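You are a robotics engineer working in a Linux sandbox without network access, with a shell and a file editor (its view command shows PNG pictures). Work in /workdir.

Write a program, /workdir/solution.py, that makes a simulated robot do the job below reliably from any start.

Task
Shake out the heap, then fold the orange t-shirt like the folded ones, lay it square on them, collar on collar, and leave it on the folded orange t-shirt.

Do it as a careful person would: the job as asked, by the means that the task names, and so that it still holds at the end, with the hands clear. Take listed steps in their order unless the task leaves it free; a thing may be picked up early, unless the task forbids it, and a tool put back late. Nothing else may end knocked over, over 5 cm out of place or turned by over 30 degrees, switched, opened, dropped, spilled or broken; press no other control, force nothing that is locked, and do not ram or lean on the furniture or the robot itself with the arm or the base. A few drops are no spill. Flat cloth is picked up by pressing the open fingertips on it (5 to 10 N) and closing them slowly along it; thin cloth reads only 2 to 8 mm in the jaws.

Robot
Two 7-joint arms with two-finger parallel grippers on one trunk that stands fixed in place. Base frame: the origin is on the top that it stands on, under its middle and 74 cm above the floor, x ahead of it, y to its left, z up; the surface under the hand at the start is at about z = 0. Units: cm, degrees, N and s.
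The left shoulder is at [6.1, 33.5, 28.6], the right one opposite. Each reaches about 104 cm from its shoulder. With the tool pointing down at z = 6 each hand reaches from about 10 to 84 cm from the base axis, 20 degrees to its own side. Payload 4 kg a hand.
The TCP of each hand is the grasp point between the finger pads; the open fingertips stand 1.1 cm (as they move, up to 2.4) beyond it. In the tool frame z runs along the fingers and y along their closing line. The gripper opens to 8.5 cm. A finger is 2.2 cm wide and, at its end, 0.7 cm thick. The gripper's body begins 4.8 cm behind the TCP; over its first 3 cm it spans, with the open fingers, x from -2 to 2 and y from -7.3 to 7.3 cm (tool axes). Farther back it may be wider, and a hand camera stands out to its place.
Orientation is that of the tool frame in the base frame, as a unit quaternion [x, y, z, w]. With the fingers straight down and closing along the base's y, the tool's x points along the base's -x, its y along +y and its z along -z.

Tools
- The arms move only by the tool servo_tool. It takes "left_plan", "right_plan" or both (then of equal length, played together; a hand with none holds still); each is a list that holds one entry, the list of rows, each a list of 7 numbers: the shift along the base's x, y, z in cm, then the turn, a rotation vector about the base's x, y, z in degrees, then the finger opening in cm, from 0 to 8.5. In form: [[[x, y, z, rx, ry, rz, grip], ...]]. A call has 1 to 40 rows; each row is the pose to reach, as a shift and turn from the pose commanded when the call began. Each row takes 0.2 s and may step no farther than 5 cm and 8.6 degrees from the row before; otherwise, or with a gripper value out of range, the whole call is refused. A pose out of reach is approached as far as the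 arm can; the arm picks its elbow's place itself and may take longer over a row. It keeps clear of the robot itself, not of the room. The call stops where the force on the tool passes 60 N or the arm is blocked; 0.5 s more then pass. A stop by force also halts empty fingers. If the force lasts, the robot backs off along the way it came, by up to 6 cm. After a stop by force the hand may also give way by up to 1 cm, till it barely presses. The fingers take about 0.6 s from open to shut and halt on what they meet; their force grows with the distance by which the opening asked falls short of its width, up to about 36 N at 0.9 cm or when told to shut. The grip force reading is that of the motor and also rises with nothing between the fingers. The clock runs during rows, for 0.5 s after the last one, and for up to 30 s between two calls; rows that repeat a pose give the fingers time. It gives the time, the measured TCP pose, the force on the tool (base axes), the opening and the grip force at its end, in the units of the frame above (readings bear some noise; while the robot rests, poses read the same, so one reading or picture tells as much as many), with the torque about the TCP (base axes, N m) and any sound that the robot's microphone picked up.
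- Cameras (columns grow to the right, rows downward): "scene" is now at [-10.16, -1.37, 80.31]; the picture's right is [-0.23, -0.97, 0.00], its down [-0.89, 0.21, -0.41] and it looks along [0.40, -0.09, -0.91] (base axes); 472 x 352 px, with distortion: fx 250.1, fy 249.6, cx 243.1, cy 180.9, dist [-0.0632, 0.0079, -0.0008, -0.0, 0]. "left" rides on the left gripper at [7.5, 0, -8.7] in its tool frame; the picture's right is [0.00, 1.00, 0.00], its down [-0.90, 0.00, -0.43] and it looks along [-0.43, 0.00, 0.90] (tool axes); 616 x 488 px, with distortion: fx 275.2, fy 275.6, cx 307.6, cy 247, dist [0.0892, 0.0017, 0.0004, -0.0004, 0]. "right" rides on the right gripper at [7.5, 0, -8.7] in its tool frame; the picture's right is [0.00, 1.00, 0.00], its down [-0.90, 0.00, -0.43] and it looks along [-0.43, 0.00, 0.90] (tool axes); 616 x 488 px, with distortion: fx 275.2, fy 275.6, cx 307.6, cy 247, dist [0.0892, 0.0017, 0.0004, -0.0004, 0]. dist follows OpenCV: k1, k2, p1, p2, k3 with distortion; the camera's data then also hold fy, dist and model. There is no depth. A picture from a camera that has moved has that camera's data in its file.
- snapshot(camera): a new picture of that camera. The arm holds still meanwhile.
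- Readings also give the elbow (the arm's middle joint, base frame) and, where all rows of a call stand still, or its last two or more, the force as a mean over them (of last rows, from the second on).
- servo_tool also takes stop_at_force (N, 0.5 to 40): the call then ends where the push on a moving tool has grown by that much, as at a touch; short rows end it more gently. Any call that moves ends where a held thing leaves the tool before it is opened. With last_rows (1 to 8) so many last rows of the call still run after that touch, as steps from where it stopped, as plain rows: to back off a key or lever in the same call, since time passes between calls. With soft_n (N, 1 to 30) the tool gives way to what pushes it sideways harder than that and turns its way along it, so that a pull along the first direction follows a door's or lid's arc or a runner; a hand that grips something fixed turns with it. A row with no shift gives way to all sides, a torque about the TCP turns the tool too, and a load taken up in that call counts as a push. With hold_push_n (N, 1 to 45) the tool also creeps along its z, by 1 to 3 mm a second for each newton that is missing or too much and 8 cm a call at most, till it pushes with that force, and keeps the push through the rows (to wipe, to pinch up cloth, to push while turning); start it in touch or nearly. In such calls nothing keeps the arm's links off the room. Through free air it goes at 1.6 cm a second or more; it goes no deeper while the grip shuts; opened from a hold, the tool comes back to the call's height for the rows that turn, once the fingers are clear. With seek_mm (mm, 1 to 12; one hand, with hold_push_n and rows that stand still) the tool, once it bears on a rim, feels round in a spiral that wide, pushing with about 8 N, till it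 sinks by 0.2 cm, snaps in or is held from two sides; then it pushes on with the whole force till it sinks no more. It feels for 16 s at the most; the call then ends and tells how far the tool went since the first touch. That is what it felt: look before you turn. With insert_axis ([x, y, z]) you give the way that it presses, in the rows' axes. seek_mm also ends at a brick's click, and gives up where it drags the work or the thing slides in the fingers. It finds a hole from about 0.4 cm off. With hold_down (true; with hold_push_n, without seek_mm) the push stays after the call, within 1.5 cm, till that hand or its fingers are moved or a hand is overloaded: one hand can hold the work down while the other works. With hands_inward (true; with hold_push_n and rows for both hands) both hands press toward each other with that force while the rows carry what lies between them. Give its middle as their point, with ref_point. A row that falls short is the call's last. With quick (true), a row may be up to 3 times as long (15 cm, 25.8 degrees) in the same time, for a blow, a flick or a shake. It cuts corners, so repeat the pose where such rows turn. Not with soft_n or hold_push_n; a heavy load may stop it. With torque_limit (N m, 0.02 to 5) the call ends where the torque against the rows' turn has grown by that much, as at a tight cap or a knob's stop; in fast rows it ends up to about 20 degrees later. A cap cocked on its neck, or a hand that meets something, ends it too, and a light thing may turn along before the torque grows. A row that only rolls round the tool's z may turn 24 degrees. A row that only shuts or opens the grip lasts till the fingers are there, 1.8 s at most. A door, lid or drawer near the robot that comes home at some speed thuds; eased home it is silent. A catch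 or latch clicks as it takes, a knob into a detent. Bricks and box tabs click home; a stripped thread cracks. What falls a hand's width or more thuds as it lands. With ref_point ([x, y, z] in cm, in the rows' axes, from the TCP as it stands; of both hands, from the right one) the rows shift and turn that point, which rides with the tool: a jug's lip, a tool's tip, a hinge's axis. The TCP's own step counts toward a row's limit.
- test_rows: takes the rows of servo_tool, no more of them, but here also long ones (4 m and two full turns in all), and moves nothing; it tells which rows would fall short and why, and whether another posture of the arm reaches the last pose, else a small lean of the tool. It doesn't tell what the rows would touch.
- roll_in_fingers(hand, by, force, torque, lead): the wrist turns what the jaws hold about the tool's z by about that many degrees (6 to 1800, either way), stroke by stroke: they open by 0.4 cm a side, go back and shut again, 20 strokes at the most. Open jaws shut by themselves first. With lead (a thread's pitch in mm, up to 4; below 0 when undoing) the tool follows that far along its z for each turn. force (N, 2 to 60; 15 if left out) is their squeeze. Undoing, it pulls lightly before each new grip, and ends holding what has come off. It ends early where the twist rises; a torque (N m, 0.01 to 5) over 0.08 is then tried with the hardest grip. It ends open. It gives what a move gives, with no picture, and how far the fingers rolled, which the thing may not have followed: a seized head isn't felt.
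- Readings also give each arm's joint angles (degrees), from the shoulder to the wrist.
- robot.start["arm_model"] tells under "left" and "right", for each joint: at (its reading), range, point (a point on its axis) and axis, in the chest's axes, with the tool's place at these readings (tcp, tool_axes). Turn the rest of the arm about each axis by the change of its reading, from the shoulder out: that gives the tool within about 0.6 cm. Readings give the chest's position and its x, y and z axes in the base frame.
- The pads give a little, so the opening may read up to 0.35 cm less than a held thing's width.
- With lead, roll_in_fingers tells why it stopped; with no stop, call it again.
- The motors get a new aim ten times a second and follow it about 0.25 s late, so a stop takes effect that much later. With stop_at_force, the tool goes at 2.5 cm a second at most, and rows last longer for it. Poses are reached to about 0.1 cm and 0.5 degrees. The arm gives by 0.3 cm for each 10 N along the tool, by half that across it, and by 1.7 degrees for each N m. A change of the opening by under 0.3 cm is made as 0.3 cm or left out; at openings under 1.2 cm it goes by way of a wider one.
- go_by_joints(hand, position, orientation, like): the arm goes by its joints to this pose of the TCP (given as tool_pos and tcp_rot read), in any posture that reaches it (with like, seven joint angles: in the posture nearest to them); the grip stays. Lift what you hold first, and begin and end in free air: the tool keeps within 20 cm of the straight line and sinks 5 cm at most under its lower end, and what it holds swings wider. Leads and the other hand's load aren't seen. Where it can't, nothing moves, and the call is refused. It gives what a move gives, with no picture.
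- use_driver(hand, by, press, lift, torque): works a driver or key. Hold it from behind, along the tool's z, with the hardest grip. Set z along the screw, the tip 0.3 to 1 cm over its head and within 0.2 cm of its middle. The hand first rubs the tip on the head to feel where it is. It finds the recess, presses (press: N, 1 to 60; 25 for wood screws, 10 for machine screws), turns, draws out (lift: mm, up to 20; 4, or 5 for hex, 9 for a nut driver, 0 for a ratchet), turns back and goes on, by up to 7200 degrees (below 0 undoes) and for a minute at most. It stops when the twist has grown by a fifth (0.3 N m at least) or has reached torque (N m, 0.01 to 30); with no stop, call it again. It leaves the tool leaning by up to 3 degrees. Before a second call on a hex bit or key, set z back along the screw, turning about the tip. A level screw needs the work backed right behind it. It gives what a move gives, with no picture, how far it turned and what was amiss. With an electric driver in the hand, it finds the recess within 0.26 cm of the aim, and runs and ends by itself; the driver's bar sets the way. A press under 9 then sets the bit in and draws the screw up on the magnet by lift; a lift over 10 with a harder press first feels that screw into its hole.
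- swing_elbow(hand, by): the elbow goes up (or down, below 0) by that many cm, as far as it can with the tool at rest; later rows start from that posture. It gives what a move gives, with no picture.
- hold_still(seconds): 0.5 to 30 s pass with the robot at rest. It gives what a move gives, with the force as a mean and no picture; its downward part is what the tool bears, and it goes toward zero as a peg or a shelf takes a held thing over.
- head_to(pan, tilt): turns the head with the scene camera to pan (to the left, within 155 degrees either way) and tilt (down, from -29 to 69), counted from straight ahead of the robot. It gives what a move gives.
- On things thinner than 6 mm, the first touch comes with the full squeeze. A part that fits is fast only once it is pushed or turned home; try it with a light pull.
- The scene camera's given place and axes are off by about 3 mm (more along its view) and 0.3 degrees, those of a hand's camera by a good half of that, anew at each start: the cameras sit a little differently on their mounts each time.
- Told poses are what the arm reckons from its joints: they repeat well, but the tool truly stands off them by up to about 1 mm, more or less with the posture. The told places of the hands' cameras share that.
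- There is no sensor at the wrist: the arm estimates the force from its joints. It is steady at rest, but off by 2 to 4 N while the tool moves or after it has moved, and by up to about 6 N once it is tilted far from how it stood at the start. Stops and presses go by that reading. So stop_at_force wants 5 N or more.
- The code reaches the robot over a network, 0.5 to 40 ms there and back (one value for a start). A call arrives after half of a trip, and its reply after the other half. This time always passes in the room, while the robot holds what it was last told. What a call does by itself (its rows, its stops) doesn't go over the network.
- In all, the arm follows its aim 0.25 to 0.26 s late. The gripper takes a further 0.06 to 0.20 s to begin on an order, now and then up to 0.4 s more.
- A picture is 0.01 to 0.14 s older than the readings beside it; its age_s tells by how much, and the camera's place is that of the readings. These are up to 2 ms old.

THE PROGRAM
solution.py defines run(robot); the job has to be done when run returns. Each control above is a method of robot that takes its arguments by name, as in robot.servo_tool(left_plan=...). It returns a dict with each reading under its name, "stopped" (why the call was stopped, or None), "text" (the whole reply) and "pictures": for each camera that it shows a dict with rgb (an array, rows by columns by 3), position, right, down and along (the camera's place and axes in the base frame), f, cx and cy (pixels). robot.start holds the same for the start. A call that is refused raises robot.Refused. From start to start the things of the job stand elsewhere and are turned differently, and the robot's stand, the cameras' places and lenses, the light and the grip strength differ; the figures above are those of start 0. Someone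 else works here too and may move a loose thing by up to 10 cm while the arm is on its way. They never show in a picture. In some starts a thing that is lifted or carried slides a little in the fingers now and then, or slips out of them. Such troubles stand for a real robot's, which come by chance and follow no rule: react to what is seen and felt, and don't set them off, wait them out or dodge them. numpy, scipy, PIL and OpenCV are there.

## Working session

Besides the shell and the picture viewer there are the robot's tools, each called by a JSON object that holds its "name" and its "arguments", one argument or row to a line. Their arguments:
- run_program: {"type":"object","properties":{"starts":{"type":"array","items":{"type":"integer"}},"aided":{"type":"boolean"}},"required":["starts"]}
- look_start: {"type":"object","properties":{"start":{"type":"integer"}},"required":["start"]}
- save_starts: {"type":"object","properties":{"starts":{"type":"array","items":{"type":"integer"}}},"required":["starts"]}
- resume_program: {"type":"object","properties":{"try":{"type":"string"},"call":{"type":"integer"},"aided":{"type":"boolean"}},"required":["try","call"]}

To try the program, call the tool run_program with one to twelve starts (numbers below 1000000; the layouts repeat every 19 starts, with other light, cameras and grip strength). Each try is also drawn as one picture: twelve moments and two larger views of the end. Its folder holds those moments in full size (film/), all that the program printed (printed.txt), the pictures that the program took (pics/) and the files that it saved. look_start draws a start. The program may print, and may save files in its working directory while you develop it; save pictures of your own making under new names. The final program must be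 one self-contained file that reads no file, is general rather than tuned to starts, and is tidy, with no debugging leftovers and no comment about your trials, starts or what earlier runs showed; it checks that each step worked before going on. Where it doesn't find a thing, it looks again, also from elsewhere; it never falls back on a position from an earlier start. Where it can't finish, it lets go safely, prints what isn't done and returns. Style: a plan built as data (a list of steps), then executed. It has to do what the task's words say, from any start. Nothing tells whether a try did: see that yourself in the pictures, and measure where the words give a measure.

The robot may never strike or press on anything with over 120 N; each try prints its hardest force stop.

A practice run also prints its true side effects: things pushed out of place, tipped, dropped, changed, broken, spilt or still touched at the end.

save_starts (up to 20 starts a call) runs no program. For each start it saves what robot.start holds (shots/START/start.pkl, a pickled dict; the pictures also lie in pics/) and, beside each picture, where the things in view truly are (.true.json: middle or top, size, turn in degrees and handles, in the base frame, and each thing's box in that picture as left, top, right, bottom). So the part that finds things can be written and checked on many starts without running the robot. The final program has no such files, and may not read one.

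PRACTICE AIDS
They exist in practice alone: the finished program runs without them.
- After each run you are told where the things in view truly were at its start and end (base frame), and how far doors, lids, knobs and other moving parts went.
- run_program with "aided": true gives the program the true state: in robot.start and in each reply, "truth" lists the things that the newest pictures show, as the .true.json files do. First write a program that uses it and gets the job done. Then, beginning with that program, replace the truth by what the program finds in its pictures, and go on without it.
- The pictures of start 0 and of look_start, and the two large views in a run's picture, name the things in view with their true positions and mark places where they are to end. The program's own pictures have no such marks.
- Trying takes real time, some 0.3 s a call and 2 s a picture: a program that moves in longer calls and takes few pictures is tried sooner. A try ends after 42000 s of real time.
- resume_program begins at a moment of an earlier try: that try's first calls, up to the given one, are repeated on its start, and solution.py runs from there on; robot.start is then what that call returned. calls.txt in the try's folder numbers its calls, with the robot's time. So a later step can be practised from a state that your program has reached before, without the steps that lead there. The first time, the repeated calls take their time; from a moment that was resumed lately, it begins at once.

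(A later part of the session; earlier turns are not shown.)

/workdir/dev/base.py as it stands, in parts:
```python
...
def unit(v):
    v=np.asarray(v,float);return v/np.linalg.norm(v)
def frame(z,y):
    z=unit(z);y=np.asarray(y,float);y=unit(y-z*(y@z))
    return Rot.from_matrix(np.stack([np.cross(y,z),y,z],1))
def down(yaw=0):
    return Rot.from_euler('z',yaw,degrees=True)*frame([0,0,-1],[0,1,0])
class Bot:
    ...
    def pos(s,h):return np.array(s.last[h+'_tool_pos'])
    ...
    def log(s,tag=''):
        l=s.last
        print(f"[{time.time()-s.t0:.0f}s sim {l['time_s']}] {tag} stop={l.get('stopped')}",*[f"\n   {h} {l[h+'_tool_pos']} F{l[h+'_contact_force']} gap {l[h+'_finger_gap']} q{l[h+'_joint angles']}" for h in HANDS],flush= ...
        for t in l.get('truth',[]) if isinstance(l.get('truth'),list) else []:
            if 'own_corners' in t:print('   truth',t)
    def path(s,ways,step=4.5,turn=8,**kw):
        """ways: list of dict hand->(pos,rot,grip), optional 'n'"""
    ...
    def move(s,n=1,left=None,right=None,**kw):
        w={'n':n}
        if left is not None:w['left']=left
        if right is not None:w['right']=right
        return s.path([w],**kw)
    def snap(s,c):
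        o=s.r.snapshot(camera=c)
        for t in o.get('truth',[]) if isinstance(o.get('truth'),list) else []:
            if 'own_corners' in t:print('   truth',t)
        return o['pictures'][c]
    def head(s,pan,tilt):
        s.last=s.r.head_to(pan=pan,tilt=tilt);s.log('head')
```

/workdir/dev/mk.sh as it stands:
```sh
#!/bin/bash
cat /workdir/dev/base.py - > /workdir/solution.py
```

{"name": "run_program", "arguments": {
  "starts": [0],
  "aided": true
}}

```text
start 0: the program ran to its end; ended at 10 s after 7 calls; force stops 0; side effects: crew shirt is still touched; picture: runs/003_start0/film.png
truly, at the start (base frame, cm): pile top [38.8, -40.0, 3.5], turned 101.0 degrees; orange work t-shirt middle [32.5, 23.4, 4.4], its own corners (two of the hem, then the upper outer ends) [[30.6, 32.6, 0.4], [34.6, 22.6, 0.2], [18.8, 29.8, 1.2], [37.6, 30.9, 0.1]], the middle of its top edge [30.8, 12.0, 0.4], 12% lying open; folded orange t-shirt middle [39.1, -40.0, 2.9], turned 102.0 degrees; folded orange t-shirt middle [39.0, -41.0, 0.9], turned 100.0 degrees
truly, at the end (base frame, cm): pile top [38.8, -40.0, 3.5], turned 101.0 degrees; orange work t-shirt middle [39.1, 19.7, 35.0], its own corners (two of the hem, then the upper outer ends) [[37.9, 23.9, 25.8], [28.3, 18.2, 19.9], [39.8, 13.0, 15.9], [41.4, 25.9, 17.8]], the middle of its top edge [47.3, 14.3, 22.9], 10% lying open; folded orange t-shirt middle [39.1, -40.0, 2.9], turned 102.0 degrees; folded orange t-shirt middle [39.0, -41.0, 0.9], turned 100.0 degrees
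, 23.97, 8.94] F[0.1, 0.1, 1.6] gap 8.53 q[-2.0, 26.5, -22.9, 124.5, 18.7, 32.5, 145.3] 
   right [36.01, -39.98, 32.03] F[-0.3, 1.5, 0.6] gap 8.53 q[79.4, 9.1, 105.2, 105.4, -8.9, 77.1, -151.8]
   truth {'name': 'orange work t-shirt', 'centre': [32.9, 23.5, 3.9], 'corners': [[38.2, 33.7, 4.6], [17.0, 27.8, 0.7], [26.7, 11.6, 1.0], [42.6, 19.9, 6.0]], 'top_z': 13.4, 'own_corners': [[30.6, 32.6, 0.4], [34.6, 22.6, 0.2], [18.7, 29.6, 1.2], [37.6, 30.9, 0.1]], 'lies_open': 0.12, 'neck': [30.8, 12.0, 0.4]}
[138s sim 6.5] path stop=None 
   left [38.02, 24.0, 9.05] F[0.1, 0.2, 1.0] gap 0.8 q[-2.0, 26.4, -23.0, 124.3, 18.7, 32.7, 145.3] 
   right [36.0, -39.98, 32.03] F[-0.3, 1.2, 0.4] gap 8.53 q[79.3, 9.0, 105.2, 105.4, -8.9, 77.2, -151.8]
   truth {'name': 'orange work t-shirt', 'centre': [33.1, 23.4, 3.7], 'corners': [[39.2, 32.8, 4.9], [17.0, 27.6, 0.7], [26.7, 11.6, 0.9], [42.1, 18.9, 4.0]], 'top_z': 12.1, 'own_corners': [[30.6, 32.6, 0.3], [34.6, 22.6, 0.2], [18.6, 29.4, 1.3], [37.6, 30.9, 0.1]], 'lies_open': 0.12, 'neck': [30.7, 12.0, 0.4]}
[257s sim 9.9] path stop=None 
   left [38.02, 20.08, 53.96] F[0.6, -0.7, -4.2] gap 0.75 q[9.0, 9.8, -17.8, 52.6, 3.4, 117.6, 155.0] 
   right [36.01, -39.98, 32.03] F[-0.3, 1.1, 0.7] gap 8.53 q[79.3, 9.1, 105.2, 105.4, -8.9, 77.2, -151.8]
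   truth {'name': 'orange work t-shirt', 'centre': [39.1, 19.7, 35.0], 'corners': [[26.1, 25.4, 29.0], [25.1, 20.7, 24.7], [41.8, 10.1, 21.2], [52.6, 23.9, 22.8]], 'top_z': 55.7, 'own_corners': [[37.9, 23.8, 25.8], [28.3, 18.2, 19.9], [39.8, 13.0, 15.9], [41.4, 26.0, 17.8]], 'lies_open': 0.1, 'neck': [47.3, 14.3, 22.9]}
   truth {'name': 'orange work t-shirt', 'centre': [39.1, 19.7, 35.0], 'corners': [[26.1, 25.4, 29.0], [25.1, 20.7, 24.7], [41.8, 10.1, 21.2], [52.6, 23.9, 22.8]], 'top_z': 55.7, 'own_corners': [[37.9, 23.8, 25.8], [28.3, 18.2, 19.9], [39.8, 13.0, 15.9], [41.4, 26.0, 17.8]], 'lies_open': 0.1, 'neck': [47.3, 14.3, 22.9]}
[258s sim 9.9]  stop=None 
   left [38.02, 20.08, 53.96] F[0.6, -0.7, -4.2] gap 0.75 q[9.0, 9.8, -17.8, 52.6, 3.4, 117.6, 155.0] 
   right [36.01, -39.98, 32.03] F[-0.3, 1.1, 0.7] gap 8.53 q[79.3, 9.1, 105.2, 105.4, -8.9, 77.2, -151.8]
   truth {'name': 'orange work t-shirt', 'centre': [39.1, 19.7, 35.0], 'corners': [[26.1, 25.4, 29.0], [25.1, 20.7, 24.7], [41.8, 10.1, 21.2], [52.6, 23.9, 22.8]], 'top_z': 55.7, 'own_corners': [[37.9, 23.8, 25.8], [28.3, 18.2, 19.9], [39.8, 13.0, 15.9], [41.4, 26.0, 17.8]], 'lies_open': 0.1, 'neck': [47.3, 14.3, 22.9]}
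```

View /workdir/runs/003_start0/film.png

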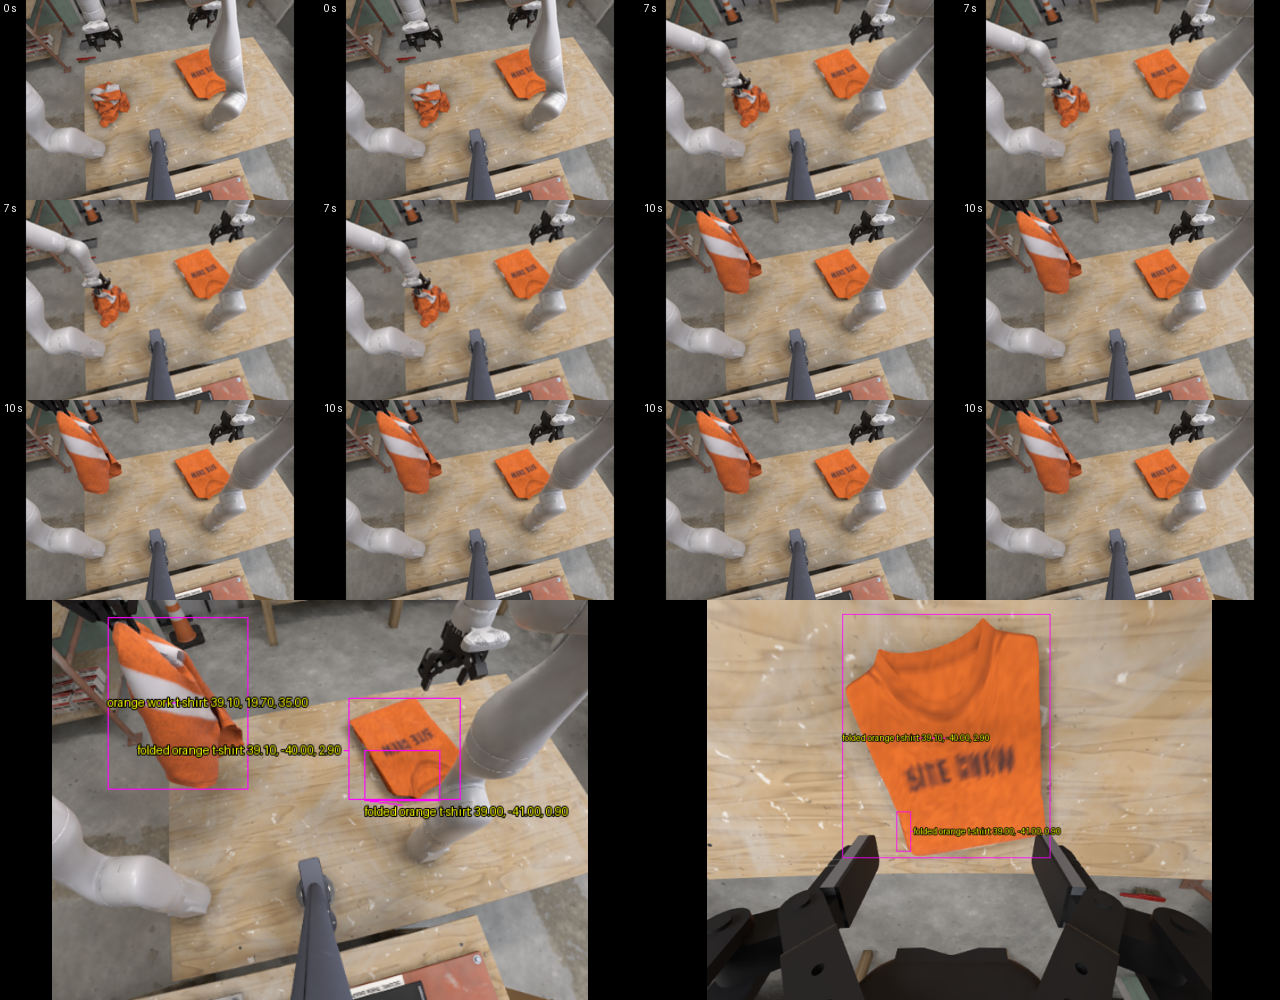

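View /workdir/runs/003_start0/pics/002_left.png

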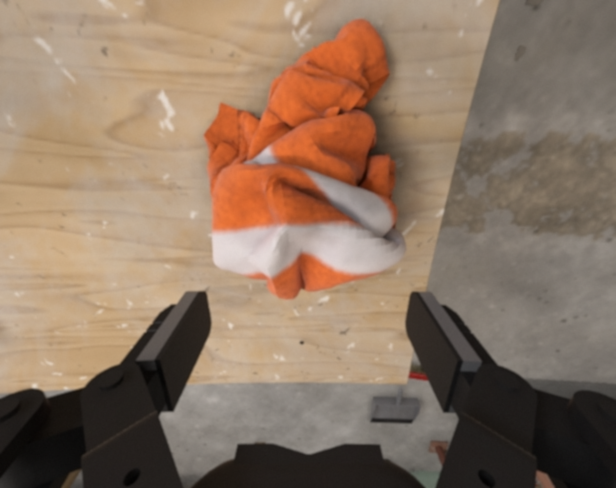

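View /workdir/runs/003_start0/pics/003_right.png

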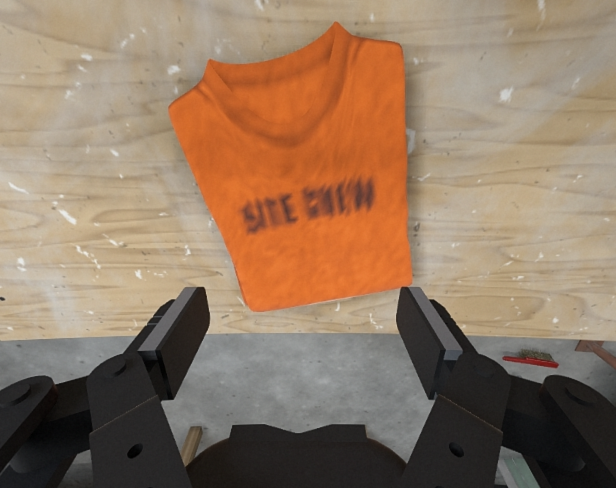

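```bash
cd /workdir; python3 - <<'E'
s=open('dev/base.py').read()
s=s.replace("""            if 'own_corners' in t:print('   truth',t)""","""            if 'own_corners' in t:print('   truth',t['own_corners'],'neck',t['neck'],'open',t['lies_open'])""")
s=s.replace("""    def head(s,pan,tilt):""","""    def joints(s,h,p,r,like=None):
        kw={} if like is None else {'like':list(map(float,like))}
        s.last=s.r.go_by_joints(hand=h,position=list(map(float,p)),orientation=list(map(float,r.as_quat())),**kw);s.log('joints')
    def truth(s,name='orange work t-shirt'):
        return [t for t in s.last['truth'] if t['name']==name][0]
    def head(s,pan,tilt):""")
open('dev/base.py','w').write(s)
E
dev/mk.sh <<'E'
def run(robot):
    b=Bot(robot)
    print('wall',time.time())
    T=b.truth();py=b.truth('pile')['top'][1]
    mode={-40.0:'neck',-28.1:'hem',-39.4:'sleeve',-27.9:'neck2'}[py]
    c=np.array(T['centre'])
    p=np.array({'neck':T['neck'],'neck2':T['neck'],'hem':T['own_corners'][0],'sleeve':T['own_corners'][2]}[mode])
    d=unit((p-c)[:2]);a=np.degrees(np.arctan2(d[1],d[0]))
    yaw=(a if mode=='neck2' else a+90)%180+90
    print(mode,p,yaw)
    b.joints('right',[45,-30,35],down(180),[0,20,0,90,0,70,0])
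    b.joints('left',[p[0],p[1],22],down(yaw),[0,20,0,90,0,70,0])
    b.snap('left')
    p[:2]-=d*1.0
    b.move(left=([p[0],p[1],3.5],None,6))
    b.snap('left')
    b.move(left=([p[0],p[1],0],None,6),stop_at_force=6)
    b.move(left=(b.pos('left')+[0,0,1.0],None,0))
    b.snap('left')
    b.path([{'left':([p[0]+5,p[1],35],down(180))},{'left':([50,15,85],frame([1,-.3,0],[0,-1,0])),'right':([35,-40,50],frame([.3,1,-.1],[1,0,0]))}])
    b.snap('right')
    b.head(5,25)
    b.snap('scene');b.snap('right')
    print('wall',time.time())
E
```

```text
(no output)
```

{"name": "run_program", "arguments": {
  "starts": [0,3,5,8],
  "aided": true
}}

```text
start 0: the program ran to its end; ended at 32 s after 13 calls; force stops 0; side effects: crew shirt is still touched; picture: runs/004_start0/film.png
truly, at the start (base frame, cm): pile top [38.8, -40.0, 3.5], turned 101.0 degrees; orange work t-shirt middle [32.5, 23.4, 4.4], its own corners (two of the hem, then the upper outer ends) [[30.6, 32.6, 0.4], [34.6, 22.6, 0.2], [18.8, 29.8, 1.2], [37.6, 30.9, 0.1]], the middle of its top edge [30.8, 12.0, 0.4], 12% lying open; folded orange t-shirt middle [39.1, -40.0, 2.9], turned 102.0 degrees; folded orange t-shirt middle [39.0, -41.0, 0.9], turned 100.0 degrees
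truly, at the end (base frame, cm): pile top [38.8, -40.0, 3.5], turned 101.0 degrees; orange work t-shirt middle [55.4, 13.3, 60.1], its own corners (two of the hem, then the upper outer ends) [[51.0, 12.4, 25.0], [60.6, 12.9, 28.7], [55.8, 21.9, 61.7], [58.9, 19.5, 55.0]], the middle of its top edge [52.1, 13.5, 82.8], 7% lying open
, -66.9, 51.0, -48.8] 
   right [44.97, -30.02, 34.98] F[0.0, 2.3, -0.4] gap 8.53 q[5.5, 11.0, 1.6, 86.3, -0.3, 83.0, -3.8]
   truth [[30.6, 32.6, 0.4], [34.6, 22.6, 0.2], [18.6, 29.5, 1.2], [37.6, 30.9, 0.1]] neck [30.8, 12.0, 0.3] open 0.12
   truth [[30.6, 32.6, 0.4], [34.6, 22.6, 0.2], [18.6, 29.5, 1.2], [37.6, 30.9, 0.1]] neck [30.8, 12.0, 0.3] open 0.12
[216s sim 22.3] path stop=stopped in row 1 (left hand): the force on the tool changed by as much as was asked; the commanded pose now lies on the row's line, as far along as the tool got 
   left [31.03, 13.02, 2.47] F[-0.6, -1.2, 4.0] gap 6.05 q[-101.4, -52.3, -114.1, 128.8, -69.1, 50.7, -47.3] 
   right [44.97, -30.02, 34.97] F[-0.2, 2.4, -0.3] gap 8.53 q[5.5, 11.0, 1.6, 86.2, -0.3, 83.0, -3.8]
   truth [[30.6, 32.6, 0.4], [34.6, 22.6, 0.2], [18.6, 29.5, 1.3], [37.6, 31.0, 0.1]] neck [30.9, 11.8, 0.3] open 0.12
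[317s sim 23.7] path stop=None 
   left [30.93, 12.98, 3.49] F[-0.9, 0.5, 2.2] gap 2.12 q[-100.2, -51.2, -112.5, 128.6, -67.0, 51.4, -49.0] 
   right [44.97, -30.02, 34.97] F[-0.1, 2.1, -0.4] gap 8.53 q[5.5, 11.0, 1.6, 86.2, -0.3, 83.0, -3.8]
   truth [[30.6, 32.6, 0.4], [34.6, 22.6, 0.2], [18.6, 29.5, 1.2], [37.6, 30.9, 0.1]] neck [31.0, 11.6, 0.3] open 0.12
   truth [[30.6, 32.6, 0.4], [34.6, 22.6, 0.2], [18.6, 29.5, 1.2], [37.6, 30.9, 0.1]] neck [31.0, 11.6, 0.3] open 0.12
[825s sim 30.2] path stop=None 
   left [50.07, 14.94, 84.93] F[1.0, -3.1, -0.5] gap 0.47 q[-74.6, 20.5, -142.0, 73.1, 76.0, 53.2, -47.9] 
   right [35.01, -40.02, 50.02] F[1.8, 0.4, -5.1] gap 8.53 q[-78.4, 21.7, -23.5, 98.5, -56.7, 117.3, 127.4]
   truth [[50.3, 12.3, 24.9], [60.4, 13.8, 28.7], [56.7, 22.2, 61.8], [59.8, 19.7, 55.1]] neck [52.1, 13.5, 82.8] open 0.07
   truth [[50.3, 12.3, 24.9], [60.4, 13.8, 28.7], [56.7, 22.2, 61.8], [59.8, 19.7, 55.1]] neck [52.1, 13.5, 82.8] open 0.07
[904s sim 31.7] head stop=None 
   left [50.06, 14.96, 84.89] F[0.9, -3.4, -0.1] gap 0.47 q[-74.8, 20.9, -142.3, 73.8, 76.5, 52.7, -48.2] 
   right [35.01, -39.97, 50.01] F[2.0, 0.0, -4.7] gap 8.53 q[-78.2, 21.7, -23.4, 98.6, -56.7, 117.3, 127.5]
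   truth [[51.0, 12.4, 25.0], [60.6, 12.9, 28.7], [55.8, 21.9, 61.7], [58.8, 19.5, 55.0]] neck [52.1, 13.5, 82.8] open 0.07
   truth [[51.0, 12.4, 25.0], [60.6, 12.9, 28.7], [55.8, 21.9, 61.7], [58.8, 19.5, 55.0]] neck [52.1, 13.5, 82.8] open 0.07
   truth [[51.0, 12.4, 25.0], [60.6, 12.9, 28.7], [55.8, 21.9, 61.7], [58.9, 19.5, 55.0]] neck [52.1, 13.5, 82.8] open 0.07
wall 1798679942.4134166

start 3: the program ran to its end; ended at 32 s after 13 calls; force stops 0; side effects: crew shirt is still touched; picture: runs/004_start3/film.png
truly, at the start (base frame, cm): pile top [36.6, -28.1, 3.5], turned 87.0 degrees; orange work t-shirt middle [29.0, 29.3, 4.4], its own corners (two of the hem, then the upper outer ends) [[29.9, 38.7, 0.4], [30.7, 27.9, 0.2], [17.8, 39.6, 1.2], [36.1, 34.9, 0.1]], the middle of its top edge [23.8, 19.0, 0.4], 12% lying open; folded orange t-shirt middle [36.9, -28.2, 2.9], turned 88.0 degrees; folded orange t-shirt middle [36.4, -28.3, 0.9], turned 86.0 degrees
truly, at the end (base frame, cm): pile top [36.6, -28.1, 3.5], turned 87.0 degrees; orange work t-shirt middle [49.8, 14.6, 48.0], its own corners (two of the hem, then the upper outer ends) [[55.8, 14.4, 87.1], [53.7, 16.7, 48.7], [43.3, 15.9, 16.9], [54.4, 17.5, 33.5]], the middle of its top edge [49.7, 9.5, 24.4], 7% lying open
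 29.0, -9.1, 143.6, 28.8, 8.8, -102.6] 
   right [45.02, -30.04, 35.0] F[0.2, -0.5, -0.3] gap 8.52 q[3.0, 11.1, -1.3, 86.2, 0.1, 83.0, -4.4]
   truth [[29.8, 38.7, 0.5], [30.7, 27.9, 0.2], [17.8, 39.6, 1.2], [36.1, 34.9, 0.1]] neck [23.8, 19.0, 0.4] open 0.12
   truth [[29.8, 38.7, 0.5], [30.7, 27.9, 0.2], [17.8, 39.6, 1.2], [36.1, 34.9, 0.1]] neck [23.8, 19.0, 0.4] open 0.12
[223s sim 22.5] path stop=stopped in row 1 (left hand): the force on the tool changed by as much as was asked; the commanded pose now lies on the row's line, as far along as the tool got 
   left [29.84, 37.58, 2.95] F[-0.2, 0.4, 3.6] gap 6.04 q[-16.7, 30.0, -6.9, 144.0, 29.2, 6.8, -102.9] 
   right [45.02, -30.03, 34.99] F[0.1, -0.4, -0.2] gap 8.52 q[3.0, 11.1, -1.3, 86.1, 0.1, 83.0, -4.4]
   truth [[29.8, 38.7, 0.4], [30.7, 27.9, 0.2], [17.8, 39.5, 1.2], [36.1, 34.9, 0.1]] neck [23.8, 19.0, 0.4] open 0.12
[324s sim 23.8] path stop=None 
   left [29.77, 37.68, 3.82] F[0.4, 0.1, 0.1] gap 0.8 q[-19.1, 28.3, -9.9, 143.4, 28.2, 9.8, -101.8] 
   right [45.03, -30.03, 34.99] F[0.1, -0.5, -0.2] gap 8.52 q[3.0, 11.1, -1.3, 86.1, 0.1, 83.0, -4.4]
   truth [[29.4, 39.5, 0.1], [30.7, 27.9, 0.2], [17.6, 39.4, 1.3], [36.3, 35.0, 0.1]] neck [23.8, 19.0, 0.4] open 0.12
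   truth [[29.4, 39.5, 0.1], [30.6, 27.9, 0.2], [17.6, 39.4, 1.3], [36.3, 35.0, 0.1]] neck [23.8, 19.0, 0.4] open 0.12
[760s sim 30.2] path stop=None 
   left [50.02, 15.04, 85.07] F[1.9, -1.2, -1.0] gap 0.4 q[-54.4, -24.4, -34.7, 73.4, -59.8, 44.5, 33.2] 
   right [34.98, -40.0, 50.01] F[-0.5, -0.4, -4.1] gap 8.52 q[-78.4, 21.6, -23.5, 98.6, -56.6, 117.3, 127.4]
   truth [[55.8, 14.4, 87.2], [54.6, 16.6, 48.9], [43.7, 16.2, 17.0], [55.0, 17.1, 33.6]] neck [50.5, 9.8, 24.5] open 0.06
   truth [[55.8, 14.4, 87.2], [54.7, 16.5, 48.9], [43.8, 16.0, 17.0], [55.0, 17.0, 33.6]] neck [50.5, 9.5, 24.6] open 0.07
[854s sim 31.7] head stop=None 
   left [50.05, 15.01, 85.02] F[2.0, -0.8, -0.9] gap 0.4 q[-54.4, -24.4, -34.7, 73.5, -59.9, 44.4, 33.3] 
   right [34.99, -40.0, 49.99] F[-0.5, -0.2, -4.1] gap 8.52 q[-78.3, 21.6, -23.4, 98.6, -56.7, 117.4, 127.4]
   truth [[55.8, 14.4, 87.1], [53.7, 17.0, 48.7], [43.2, 16.3, 16.9], [54.2, 17.9, 33.5]] neck [49.7, 10.0, 24.4] open 0.07
   truth [[55.8, 14.4, 87.1], [53.7, 16.8, 48.7], [43.2, 16.1, 16.9], [54.3, 17.7, 33.5]] neck [49.7, 9.8, 24.4] open 0.07
   truth [[55.8, 14.4, 87.1], [53.7, 16.7, 48.7], [43.3, 16.0, 16.9], [54.4, 17.5, 33.5]] neck [49.7, 9.6, 24.4] open 0.07
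wall 1798679895.3420894

start 5: the program ran to its end; ended at 24 s after 13 calls; force stops 0; side effects: none; picture: runs/004_start5/film.png
truly, at the start (base frame, cm): pile top [38.2, -39.4, 3.5], turned 96.0 degrees; orange work t-shirt middle [33.2, 20.6, 4.4], its own corners (two of the hem, then the upper outer ends) [[31.2, 29.8, 0.4], [35.3, 19.8, 0.2], [19.4, 26.9, 1.2], [38.3, 28.2, 0.1]], the middle of its top edge [31.5, 9.2, 0.4], 12% lying open; folded orange t-shirt middle [38.6, -39.5, 2.9], turned 97.0 degrees; folded orange t-shirt middle [38.3, -40.6, 0.9], turned 95.0 degrees
truly, at the end (base frame, cm): pile top [38.2, -39.4, 3.5], turned 96.0 degrees; orange work t-shirt middle [33.2, 20.6, 4.4], its own corners (two of the hem, then the upper outer ends) [[31.2, 29.8, 0.4], [35.3, 19.8, 0.2], [19.4, 26.9, 1.2], [38.3, 28.2, 0.1]], the middle of its top edge [31.5, 9.2, 0.4], 12% lying open
, 0.4], [35.3, 19.8, 0.2], [19.4, 26.9, 1.2], [38.3, 28.2, 0.1]] neck [31.5, 9.2, 0.4] open 0.12
[73s sim 15.3] path stop=None 
   left [19.73, 26.74, 15.84] F[0.4, 0.3, 0.3] gap 6.05 q[-40.8, -12.9, -51.5, 145.0, -14.5, 44.1, 25.3] 
   right [44.97, -29.99, 35.0] F[-0.4, 0.0, 0.7] gap 8.51 q[5.5, 10.8, 1.4, 86.5, -0.2, 82.8, -4.0]
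   truth [[31.2, 29.8, 0.4], [35.3, 19.8, 0.2], [19.4, 26.9, 1.2], [38.3, 28.2, 0.1]] neck [31.5, 9.2, 0.4] open 0.12
   truth [[31.2, 29.8, 0.4], [35.3, 19.8, 0.2], [19.4, 26.9, 1.2], [38.3, 28.2, 0.1]] neck [31.5, 9.2, 0.4] open 0.12
[78s sim 16.3] path stop=None 
   left [19.75, 26.75, 15.7] F[0.2, 0.0, 0.4] gap 6.05 q[-43.1, -13.4, -53.1, 145.2, -15.3, 44.0, 26.7] 
   right [44.97, -29.99, 34.99] F[-0.4, 0.1, 0.7] gap 8.51 q[5.5, 10.8, 1.4, 86.5, -0.2, 82.8, -4.0]
   truth [[31.2, 29.8, 0.4], [35.3, 19.8, 0.2], [19.4, 26.9, 1.2], [38.3, 28.2, 0.1]] neck [31.5, 9.2, 0.4] open 0.12
[84s sim 17.5] path stop=None 
   left [19.73, 26.72, 16.72] F[-0.2, 0.5, 0.6] gap 0.0 q[-41.7, -15.5, -49.9, 143.7, -16.0, 47.8, 28.4] 
   right [44.97, -29.99, 34.99] F[-0.4, 0.1, 0.7] gap 8.51 q[5.5, 10.8, 1.4, 86.5, -0.2, 82.8, -4.0]
   truth [[31.2, 29.8, 0.4], [35.3, 19.8, 0.2], [19.4, 26.9, 1.2], [38.3, 28.2, 0.1]] neck [31.5, 9.2, 0.4] open 0.12
   truth [[31.2, 29.8, 0.4], [35.3, 19.8, 0.2], [19.4, 26.9, 1.2], [38.3, 28.2, 0.1]] neck [31.5, 9.2, 0.4] open 0.12
[115s sim 22.7] path stop=None 
   left [50.0, 15.06, 85.0] F[1.2, 3.5, 0.8] gap 0.0 q[-38.1, -20.2, -32.3, 73.5, -41.9, 36.8, 24.2] 
   right [35.04, -40.03, 50.0] F[-0.2, -2.1, 2.2] gap 8.51 q[-78.4, 21.9, -23.9, 98.3, -56.6, 117.2, 127.0]
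   truth [[31.2, 29.8, 0.4], [35.3, 19.8, 0.2], [19.4, 26.9, 1.2], [38.3, 28.2, 0.1]] neck [31.5, 9.2, 0.4] open 0.12
   truth [[31.2, 29.8, 0.4], [35.3, 19.8, 0.2], [19.4, 26.9, 1.2], [38.3, 28.2, 0.1]] neck [31.5, 9.2, 0.4] open 0.12
[127s sim 24.1] head stop=None 
   left [50.01, 15.02, 84.99] F[1.2, 4.0, 1.1] gap 0.0 q[-38.1, -20.2, -32.4, 73.5, -41.8, 36.7, 24.1] 
   right [35.07, -39.99, 49.99] F[-0.2, -2.1, 2.2] gap 8.51 q[-78.3, 21.8, -23.8, 98.4, -56.6, 117.2, 127.0]
   truth [[31.2, 29.8, 0.4], [35.3, 19.8, 0.2], [19.4, 26.9, 1.2], [38.3, 28.2, 0.1]] neck [31.5, 9.2, 0.4] open 0.12
   truth [[31.2, 29.8, 0.4], [35.3, 19.8, 0.2], [19.4, 26.9, 1.2], [38.3, 28.2, 0.1]] neck [31.5, 9.2, 0.4] open 0.12
   truth [[31.2, 29.8, 0.4], [35.3, 19.8, 0.2], [19.4, 26.9, 1.2], [38.3, 28.2, 0.1]] neck [31.5, 9.2, 0.4] open 0.12
wall 1798679163.6320958

start 8: the program ran to its end; ended at 30 s after 13 calls; force stops 0; side effects: crew shirt is still touched; picture: runs/004_start8/film.png
truly, at the start (base frame, cm): pile top [44.3, -27.9, 3.5], turned 98.0 degrees; orange work t-shirt middle [37.2, 28.5, 4.4], its own corners (two of the hem, then the upper outer ends) [[34.5, 37.5, 0.4], [39.3, 27.8, 0.2], [23.0, 33.7, 1.2], [41.7, 36.4, 0.1]], the middle of its top edge [36.4, 17.0, 0.4], 12% lying open; folded orange t-shirt middle [44.6, -27.9, 2.9], turned 100.0 degrees; folded orange t-shirt middle [44.4, -29.2, 0.9], turned 97.0 degrees
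truly, at the end (base frame, cm): pile top [44.3, -27.9, 3.5], turned 98.0 degrees; orange work t-shirt middle [53.5, 13.5, 52.0], its own corners (two of the hem, then the upper outer ends) [[63.3, 13.3, 20.2], [52.6, 16.4, 20.9], [58.2, 16.9, 53.1], [44.1, 13.0, 48.3]], the middle of its top edge [50.6, 17.7, 80.5], 8% lying open
 6.08 q[23.5, 33.0, -3.6, 126.0, 5.8, 21.5, -27.7] 
   right [45.0, -30.0, 35.01] F[-3.3, -0.9, 0.1] gap 8.52 q[1.4, 11.0, -3.7, 86.2, 0.9, 82.8, -5.0]
   truth [[34.6, 37.5, 0.4], [39.3, 27.8, 0.2], [23.0, 33.7, 1.2], [41.7, 36.5, 0.1]] neck [36.2, 16.9, 0.4] open 0.12
   truth [[34.6, 37.5, 0.4], [39.3, 27.8, 0.2], [23.0, 33.7, 1.2], [41.7, 36.5, 0.1]] neck [36.2, 16.9, 0.4] open 0.12
[265s sim 21.1] path stop=stopped in row 1 (left hand): the force on the tool changed by as much as was asked; the commanded pose now lies on the row's line, as far along as the tool got 
   left [36.52, 17.97, 3.1] F[-1.4, -0.2, 4.8] gap 6.16 q[24.5, 33.8, -2.7, 126.4, 6.0, 20.0, -28.3] 
   right [45.0, -30.0, 35.0] F[-3.3, -1.0, 0.1] gap 8.52 q[1.4, 11.1, -3.7, 86.2, 0.9, 82.8, -5.0]
   truth [[34.6, 37.5, 0.4], [39.3, 27.8, 0.2], [23.0, 33.7, 1.2], [41.7, 36.5, 0.1]] neck [36.2, 16.8, 0.3] open 0.12
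[354s sim 22.4] path stop=None 
   left [36.42, 17.98, 3.99] F[-1.5, -0.4, 0.4] gap 0.2 q[23.6, 32.4, -3.5, 126.1, 5.6, 21.8, -27.7] 
   right [45.0, -30.0, 35.0] F[-3.4, -1.1, 0.2] gap 8.52 q[1.4, 11.0, -3.7, 86.2, 0.9, 82.8, -5.0]
   truth [[34.6, 37.5, 0.4], [39.4, 27.8, 0.2], [23.0, 33.6, 1.2], [41.8, 36.5, 0.1]] neck [35.9, 16.4, 0.4] open 0.12
   truth [[34.6, 37.5, 0.4], [39.4, 27.8, 0.2], [23.0, 33.6, 1.2], [41.8, 36.5, 0.1]] neck [35.9, 16.4, 0.4] open 0.12
[673s sim 28.0] path stop=None 
   left [50.08, 15.02, 84.92] F[0.2, -1.3, -6.3] gap 0.16 q[19.8, -14.1, -6.6, 74.1, 18.0, 31.5, -17.2] 
   right [35.06, -40.04, 49.98] F[0.9, 1.1, 1.2] gap 8.52 q[-78.4, 21.8, -23.6, 98.5, -56.7, 117.2, 127.3]
   truth [[64.3, 13.5, 20.3], [52.3, 15.6, 20.9], [57.9, 17.1, 53.0], [44.7, 11.8, 48.1]] neck [50.6, 17.4, 80.3] open 0.08
   truth [[64.0, 13.7, 20.2], [52.4, 15.6, 20.8], [57.9, 17.2, 53.0], [44.8, 11.7, 48.1]] neck [50.6, 17.4, 80.4] open 0.08
[747s sim 29.4] head stop=None 
   left [50.0, 15.05, 84.93] F[0.1, -1.2, -5.7] gap 0.16 q[19.8, -14.2, -6.6, 74.2, 18.0, 31.6, -17.2] 
   right [35.09, -39.99, 49.97] F[0.7, 1.0, 1.1] gap 8.52 q[-78.2, 21.7, -23.5, 98.5, -56.8, 117.2, 127.3]
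   truth [[63.3, 13.0, 20.2], [52.5, 16.2, 20.9], [58.1, 16.8, 53.1], [44.0, 12.9, 48.3]] neck [50.7, 17.7, 80.5] open 0.08
   truth [[63.3, 13.1, 20.2], [52.6, 16.2, 20.9], [58.1, 16.8, 53.1], [44.1, 12.9, 48.3]] neck [50.6, 17.7, 80.5] open 0.08
   truth [[63.3, 13.2, 20.2], [52.6, 16.4, 20.9], [58.2, 16.9, 53.1], [44.1, 12.9, 48.3]] neck [50.6, 17.7, 80.5] open 0.08
wall 1798679788.7051528
```

```bash
cd /workdir; for s in 0 3 5 8; do grep wall runs/004_start$s/printed.txt; cat runs/004_start$s/calls.txt | tr '\n' ';'; echo; grep '^\[' runs/004_start$s/printed.txt | cut -c1-40 | tr '\n' ';'; echo; ls runs/004_start$s/pics/*.png | xargs -n1 basename | tr '\n' ' '; echo; done
cat > dev/mont.py <<'E'
import sys,cv2,numpy as np
def mont(files,cols=3,w=616,h=488,out='/workdir/pics/a.png'):
    ims=[]
    for f in files:
        im=cv2.imread(f) if isinstance(f,str) else f
        k=min(w/im.shape[1],h/im.shape[0]);im=cv2.resize(im,None,fx=k,fy=k,interpolation=cv2.INTER_CUBIC if k>1 else cv2.INTER_AREA)
        c=np.zeros((h,w,3),np.uint8);c[:min(h,im.shape[0]),:min(w,im.shape[1])]=im[:h,:w]
        if isinstance(f,str):cv2.putText(c,'/'.join(f.split('/')[-3::2]),(3,14),0,.45,(0,255,0),1)
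        ims.append(c)
    while len(ims)%cols:ims.append(ims[0]*0)
    cv2.imwrite(out,np.vstack([np.hstack(ims[i:i+cols]) for i in range(0,len(ims),cols)]))
if __name__=='__main__':
    cols=int(sys.argv[1]);w=int(sys.argv[2]);mont(sys.argv[3:],cols,w,int(w*488/616))
E
python3 dev/mont.py 3 560 $(for s in 0 3 8; do ls runs/004_start$s/pics/*.png | tail -3; done)
```

```text
wall 1798679032.175969
wall 1798679942.4134166
1 8.0 s go_by_joints;2 19.4 s go_by_joints;3 19.4 s snapshot;4 21.0 s servo_tool;5 21.0 s snapshot;6 22.3 s servo_tool;7 23.7 s servo_tool;8 23.7 s snapshot;9 30.2 s servo_tool;10 30.2 s snapshot;11 31.7 s head_to;12 31.7 s snapshot;13 31.7 s snapshot;
[36s sim 8.0] joints stop=None ;[89s sim 19.4] joints stop=None ;[132s sim 21.0] path stop=None ;[216s sim 22.3] path stop=stopped in row;[317s sim 23.7] path stop=None ;[825s sim 30.2] path stop=None ;[904s sim 31.7] head stop=None ;
000_left.png 000_right.png 000_scene.png 005_left.png 007_left.png 010_left.png 013_right.png 015_scene.png 016_right.png 
wall 1798679034.7698004
wall 1798679895.3420894
1 8.0 s go_by_joints;2 19.5 s go_by_joints;3 19.6 s snapshot;4 21.2 s servo_tool;5 21.2 s snapshot;6 22.5 s servo_tool;7 23.8 s servo_tool;8 23.8 s snapshot;9 30.2 s servo_tool;10 30.2 s snapshot;11 31.7 s head_to;12 31.7 s snapshot;13 31.7 s snapshot;
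[33s sim 8.0] joints stop=None ;[83s sim 19.5] joints stop=None ;[136s sim 21.2] path stop=None ;[223s sim 22.5] path stop=stopped in row;[324s sim 23.8] path stop=None ;[760s sim 30.2] path stop=None ;[854s sim 31.7] head stop=None ;
000_left.png 000_right.png 000_scene.png 005_left.png 007_left.png 010_left.png 013_right.png 015_scene.png 016_right.png 
wall 1798679033.8816357
wall 1798679163.6320958
1 7.5 s go_by_joints;2 13.9 s go_by_joints;3 13.9 s snapshot;4 15.3 s servo_tool;5 15.3 s snapshot;6 16.3 s servo_tool;7 17.5 s servo_tool;8 17.5 s snapshot;9 22.7 s servo_tool;10 22.7 s snapshot;11 24.1 s head_to;12 24.2 s snapshot;13 24.2 s snapshot;
[34s sim 7.5] joints stop=None ;[63s sim 13.9] joints stop=None ;[73s sim 15.3] path stop=None ;[78s sim 16.3] path stop=None ;[84s sim 17.5] path stop=None ;[115s sim 22.7] path stop=None ;[127s sim 24.1] head stop=None ;
000_left.png 000_right.png 000_scene.png 005_left.png 007_left.png 010_left.png 013_right.png 015_scene.png 016_right.png 
wall 1798679032.9855387
wall 1798679788.7051528
1 8.3 s go_by_joints;2 18.2 s go_by_joints;3 18.3 s snapshot;4 19.8 s servo_tool;5 19.9 s snapshot;6 21.1 s servo_tool;7 22.4 s servo_tool;8 22.4 s snapshot;9 28.0 s servo_tool;10 28.0 s snapshot;11 29.4 s head_to;12 29.4 s snapshot;13 29.5 s snapshot;
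[38s sim 8.3] joints stop=None ;[83s sim 18.2] joints stop=None ;[154s sim 19.8] path stop=None ;[265s sim 21.1] path stop=stopped in row;[354s sim 22.4] path stop=None ;[673s sim 28.0] path stop=None ;[747s sim 29.4] head stop=None ;
000_left.png 000_right.png 000_scene.png 005_left.png 007_left.png 010_left.png 013_right.png 015_scene.png 016_right.png 
```

View /workdir/pics/a.png

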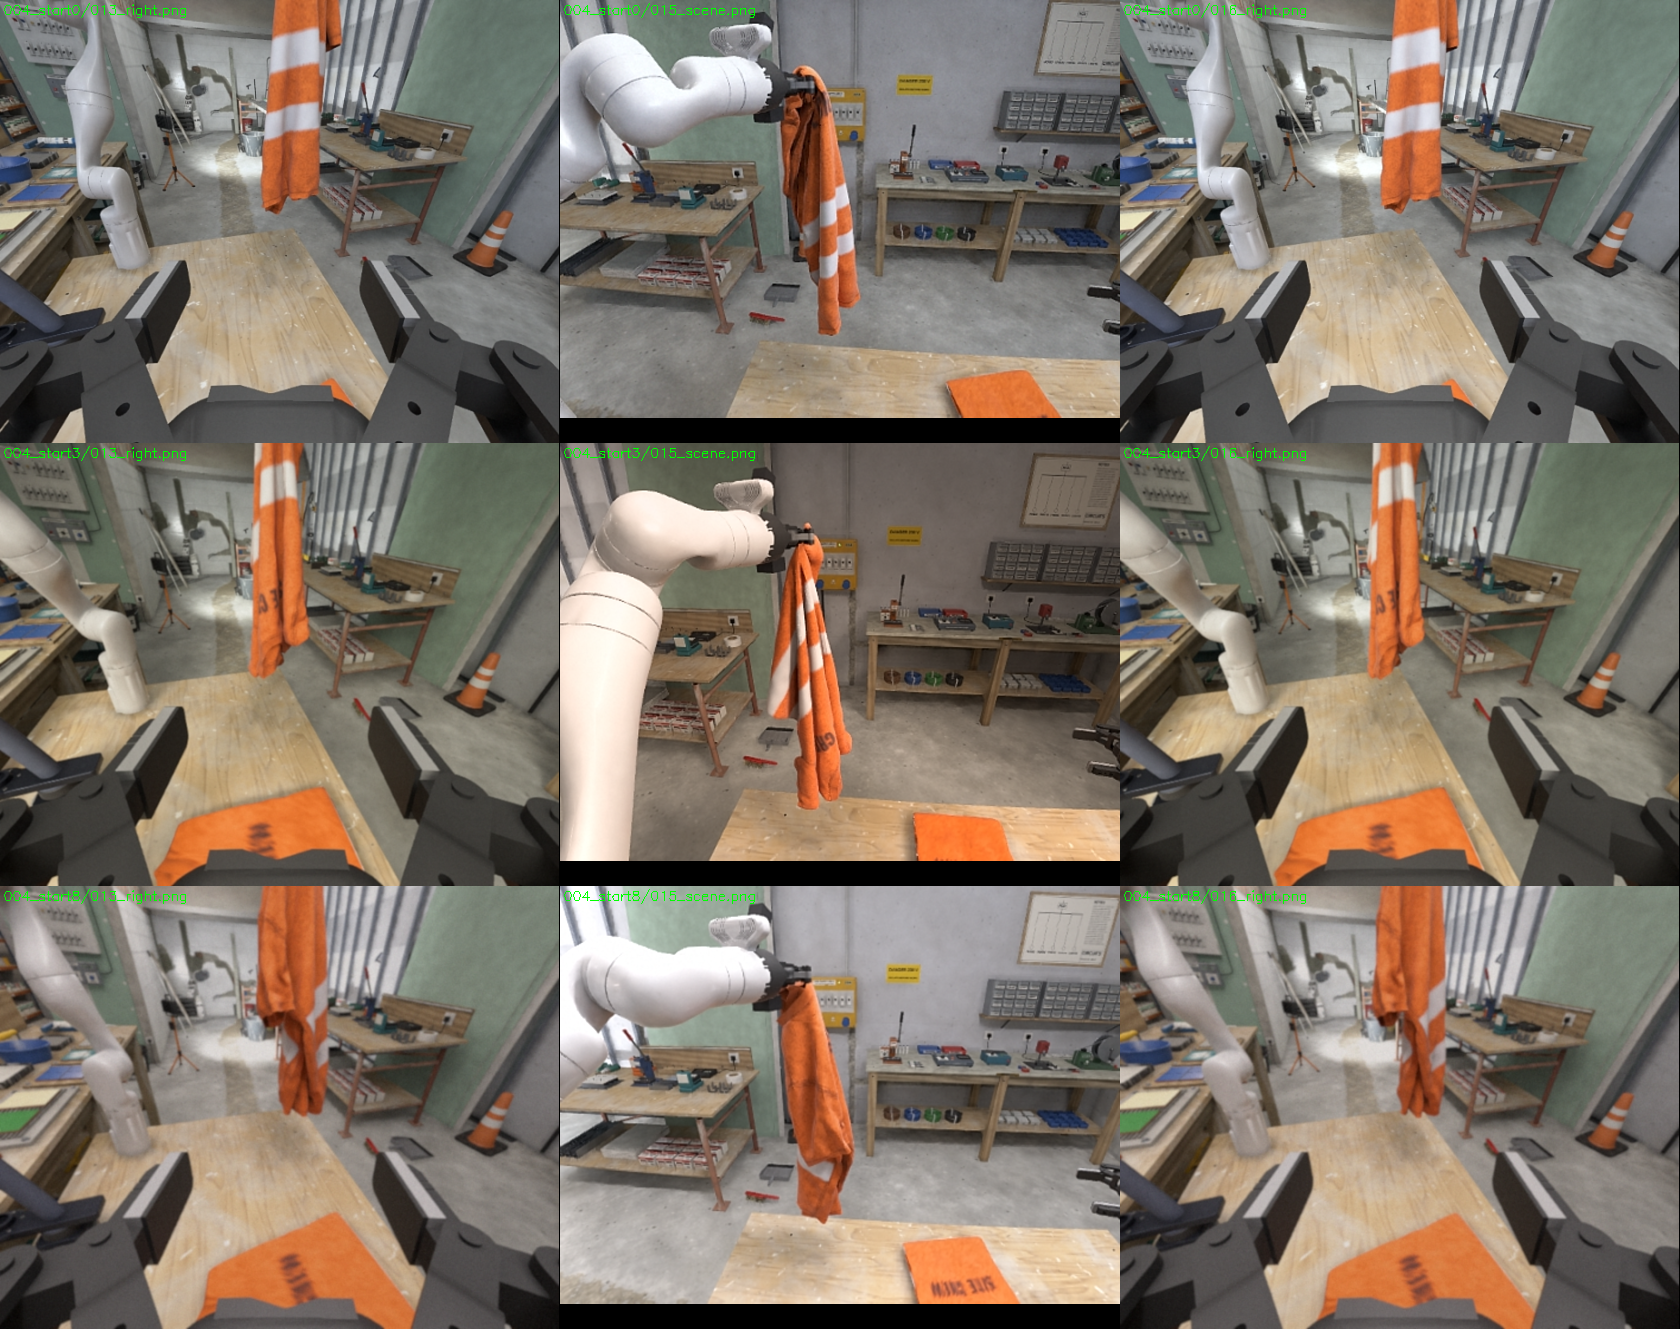

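{"name": "resume_program", "arguments": {
  "try": "004_start3",
  "call": 13,
  "aided": true
}}

```text
start 3: the program ran to its end; ended at 49 s after 10 calls; force stops 0; side effects: crew shirt is still touched; picture: runs/005_start3/film.png
truly, at the start (base frame, cm): pile top [36.6, -28.1, 3.5], turned 87.0 degrees; orange work t-shirt middle [29.0, 29.3, 4.4], its own corners (two of the hem, then the upper outer ends) [[29.9, 38.7, 0.4], [30.7, 27.9, 0.2], [17.8, 39.6, 1.2], [36.1, 34.9, 0.1]], the middle of its top edge [23.8, 19.0, 0.4], 12% lying open; folded orange t-shirt middle [36.9, -28.2, 2.9], turned 88.0 degrees; folded orange t-shirt middle [36.4, -28.3, 0.9], turned 86.0 degrees
truly, at the end (base frame, cm): orange work t-shirt middle [37.6, 39.6, 2.7], its own corners (two of the hem, then the upper outer ends) [[29.0, 41.4, 6.0], [29.9, 48.3, -18.6], [35.4, 31.9, 0.1], [49.5, 41.0, 0.1]], the middle of its top edge [44.9, 28.6, 0.2], 16% lying open; folded orange t-shirt middle [36.9, -28.2, 2.9], turned 88.0 degrees; folded orange t-shirt middle [36.4, -28.3, 0.9], turned 86.0 degrees
798680904.424184
[60s sim 34.0] path stop=None 
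   left [50.06, 15.02, 85.0] F[2.1, -0.8, -0.9] gap 0.4 q[-54.4, -24.4, -34.7, 73.6, -59.9, 44.4, 33.3] 
   right [35.84, -15.53, 35.95] F[-0.4, -1.4, -3.3] gap 8.52 q[-73.4, 8.6, -47.0, 145.1, -80.4, 73.0, 149.4]
   truth [[55.8, 14.5, 87.0], [53.3, 17.6, 48.7], [42.7, 16.7, 16.9], [53.7, 19.0, 33.5]] neck [49.6, 11.0, 24.3] open 0.07
   truth [[55.8, 14.5, 87.0], [53.3, 17.6, 48.7], [42.7, 16.7, 16.9], [53.8, 19.0, 33.5]] neck [49.6, 11.0, 24.3] open 0.07
[107s sim 35.4] path stop=None 
   left [50.05, 15.01, 85.01] F[2.1, -0.8, -0.8] gap 0.4 q[-54.4, -24.4, -34.7, 73.5, -59.9, 44.4, 33.3] 
   right [35.93, -15.29, 35.86] F[-0.3, -1.9, -3.5] gap 8.52 q[-82.8, 11.7, -59.7, 145.1, -81.1, 68.1, 149.1]
   truth [[55.8, 14.4, 87.1], [53.4, 17.4, 48.7], [42.9, 16.6, 16.9], [53.8, 18.6, 33.5]] neck [49.5, 10.7, 24.3] open 0.07
   truth [[55.8, 14.4, 87.1], [53.4, 17.4, 48.7], [42.9, 16.6, 16.9], [53.8, 18.6, 33.5]] neck [49.5, 10.7, 24.3] open 0.07
59.44061658495814
[389s sim 45.0] path stop=None 
   left [48.0, 39.97, 54.95] F[1.3, 0.0, -0.6] gap 0.4 q[-39.7, -1.3, 6.1, 87.9, -54.7, 85.1, 60.3] 
   right [47.96, -19.43, 55.06] F[-0.7, -1.1, -1.2] gap 0.0 q[-140.4, 15.6, -147.4, 96.7, -22.7, 49.5, 16.9]
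   truth [[53.4, 38.3, 52.9], [49.5, 42.3, 19.2], [35.4, 31.9, 0.1], [49.3, 42.5, 4.0]] neck [44.8, 28.4, 0.2] open 0.09
   truth [[53.4, 38.3, 52.9], [49.5, 42.3, 19.2], [35.4, 31.9, 0.1], [49.3, 42.5, 4.0]] neck [44.8, 28.4, 0.2] open 0.09
[419s sim 46.4] head stop=None 
   left [48.0, 39.97, 54.97] F[1.2, 0.1, -0.7] gap 0.4 q[-39.7, -1.3, 6.1, 87.9, -54.7, 85.1, 60.3] 
   right [47.96, -19.43, 55.06] F[-0.6, -1.0, -1.3] gap 0.0 q[-140.4, 15.6, -147.4, 96.7, -22.7, 49.4, 16.9]
   truth [[53.4, 38.3, 52.9], [50.0, 42.3, 19.3], [35.4, 31.9, 0.1], [49.2, 42.5, 4.0]] neck [44.8, 28.4, 0.2] open 0.1
   truth [[53.4, 38.3, 52.9], [50.0, 42.3, 19.3], [35.4, 31.9, 0.1], [49.2, 42.5, 4.0]] neck [44.8, 28.4, 0.2] open 0.09
[521s sim 49.5] path stop=None 
   left [28.01, 42.01, 12.02] F[1.5, 0.5, 0.7] gap 0.4 q[-24.8, 20.2, 4.5, 126.5, -7.7, 49.1, 34.5] 
   right [28.04, -17.45, 11.93] F[0.0, -0.5, -1.1] gap 0.0 q[-137.7, -21.0, -145.0, 129.7, -33.6, 48.0, 16.7]
   truth [[29.0, 41.3, 6.0], [28.3, 48.8, -18.6], [35.4, 31.9, 0.1], [49.5, 41.0, 0.1]] neck [44.9, 28.6, 0.2] open 0.16
   truth [[29.0, 41.3, 6.0], [29.5, 48.4, -18.6], [35.4, 31.9, 0.1], [49.5, 41.0, 0.1]] neck [44.9, 28.6, 0.2] open 0.16
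wall 1798681427.2395463
```

```bash
cat /tmp/load.txt; ls /workdir/runs
```

```text
01:25:15 0.01 0.05 0.02 2/133 1500
01:26:15 0.00 0.04 0.01 1/127 1511
01:27:15 0.00 0.03 0.00 1/132 1524
01:28:15 0.04 0.04 0.00 1/132 1527
01:29:15 0.09 0.04 0.00 2/132 1530
01:30:15 0.03 0.03 0.00 1/132 1533
01:31:15 0.01 0.02 0.00 2/134 1538
01:32:15 0.00 0.02 0.00 1/134 1542
01:33:15 0.00 0.01 0.00 1/132 1545
01:34:15 0.07 0.02 0.00 1/132 1548
01:35:15 0.02 0.02 0.00 2/132 1552
01:36:15 0.01 0.01 0.00 1/131 1555
01:37:15 0.00 0.01 0.00 1/130 1558
01:38:15 0.00 0.00 0.00 1/130 1562
01:39:15 0.00 0.00 0.00 1/130 1565
01:40:15 0.00 0.00 0.00 1/130 1568
01:41:15 0.00 0.00 0.00 2/130 1571
01:42:15 0.00 0.00 0.00 1/130 1574
01:43:15 0.06 0.01 0.00 2/130 1577
01:44:15 0.06 0.03 0.00 3/128 1582
01:45:15 0.07 0.03 0.00 1/128 1585
002_start1
003_start0
004_start0
004_start3
004_start5
004_start8
005_start3
```

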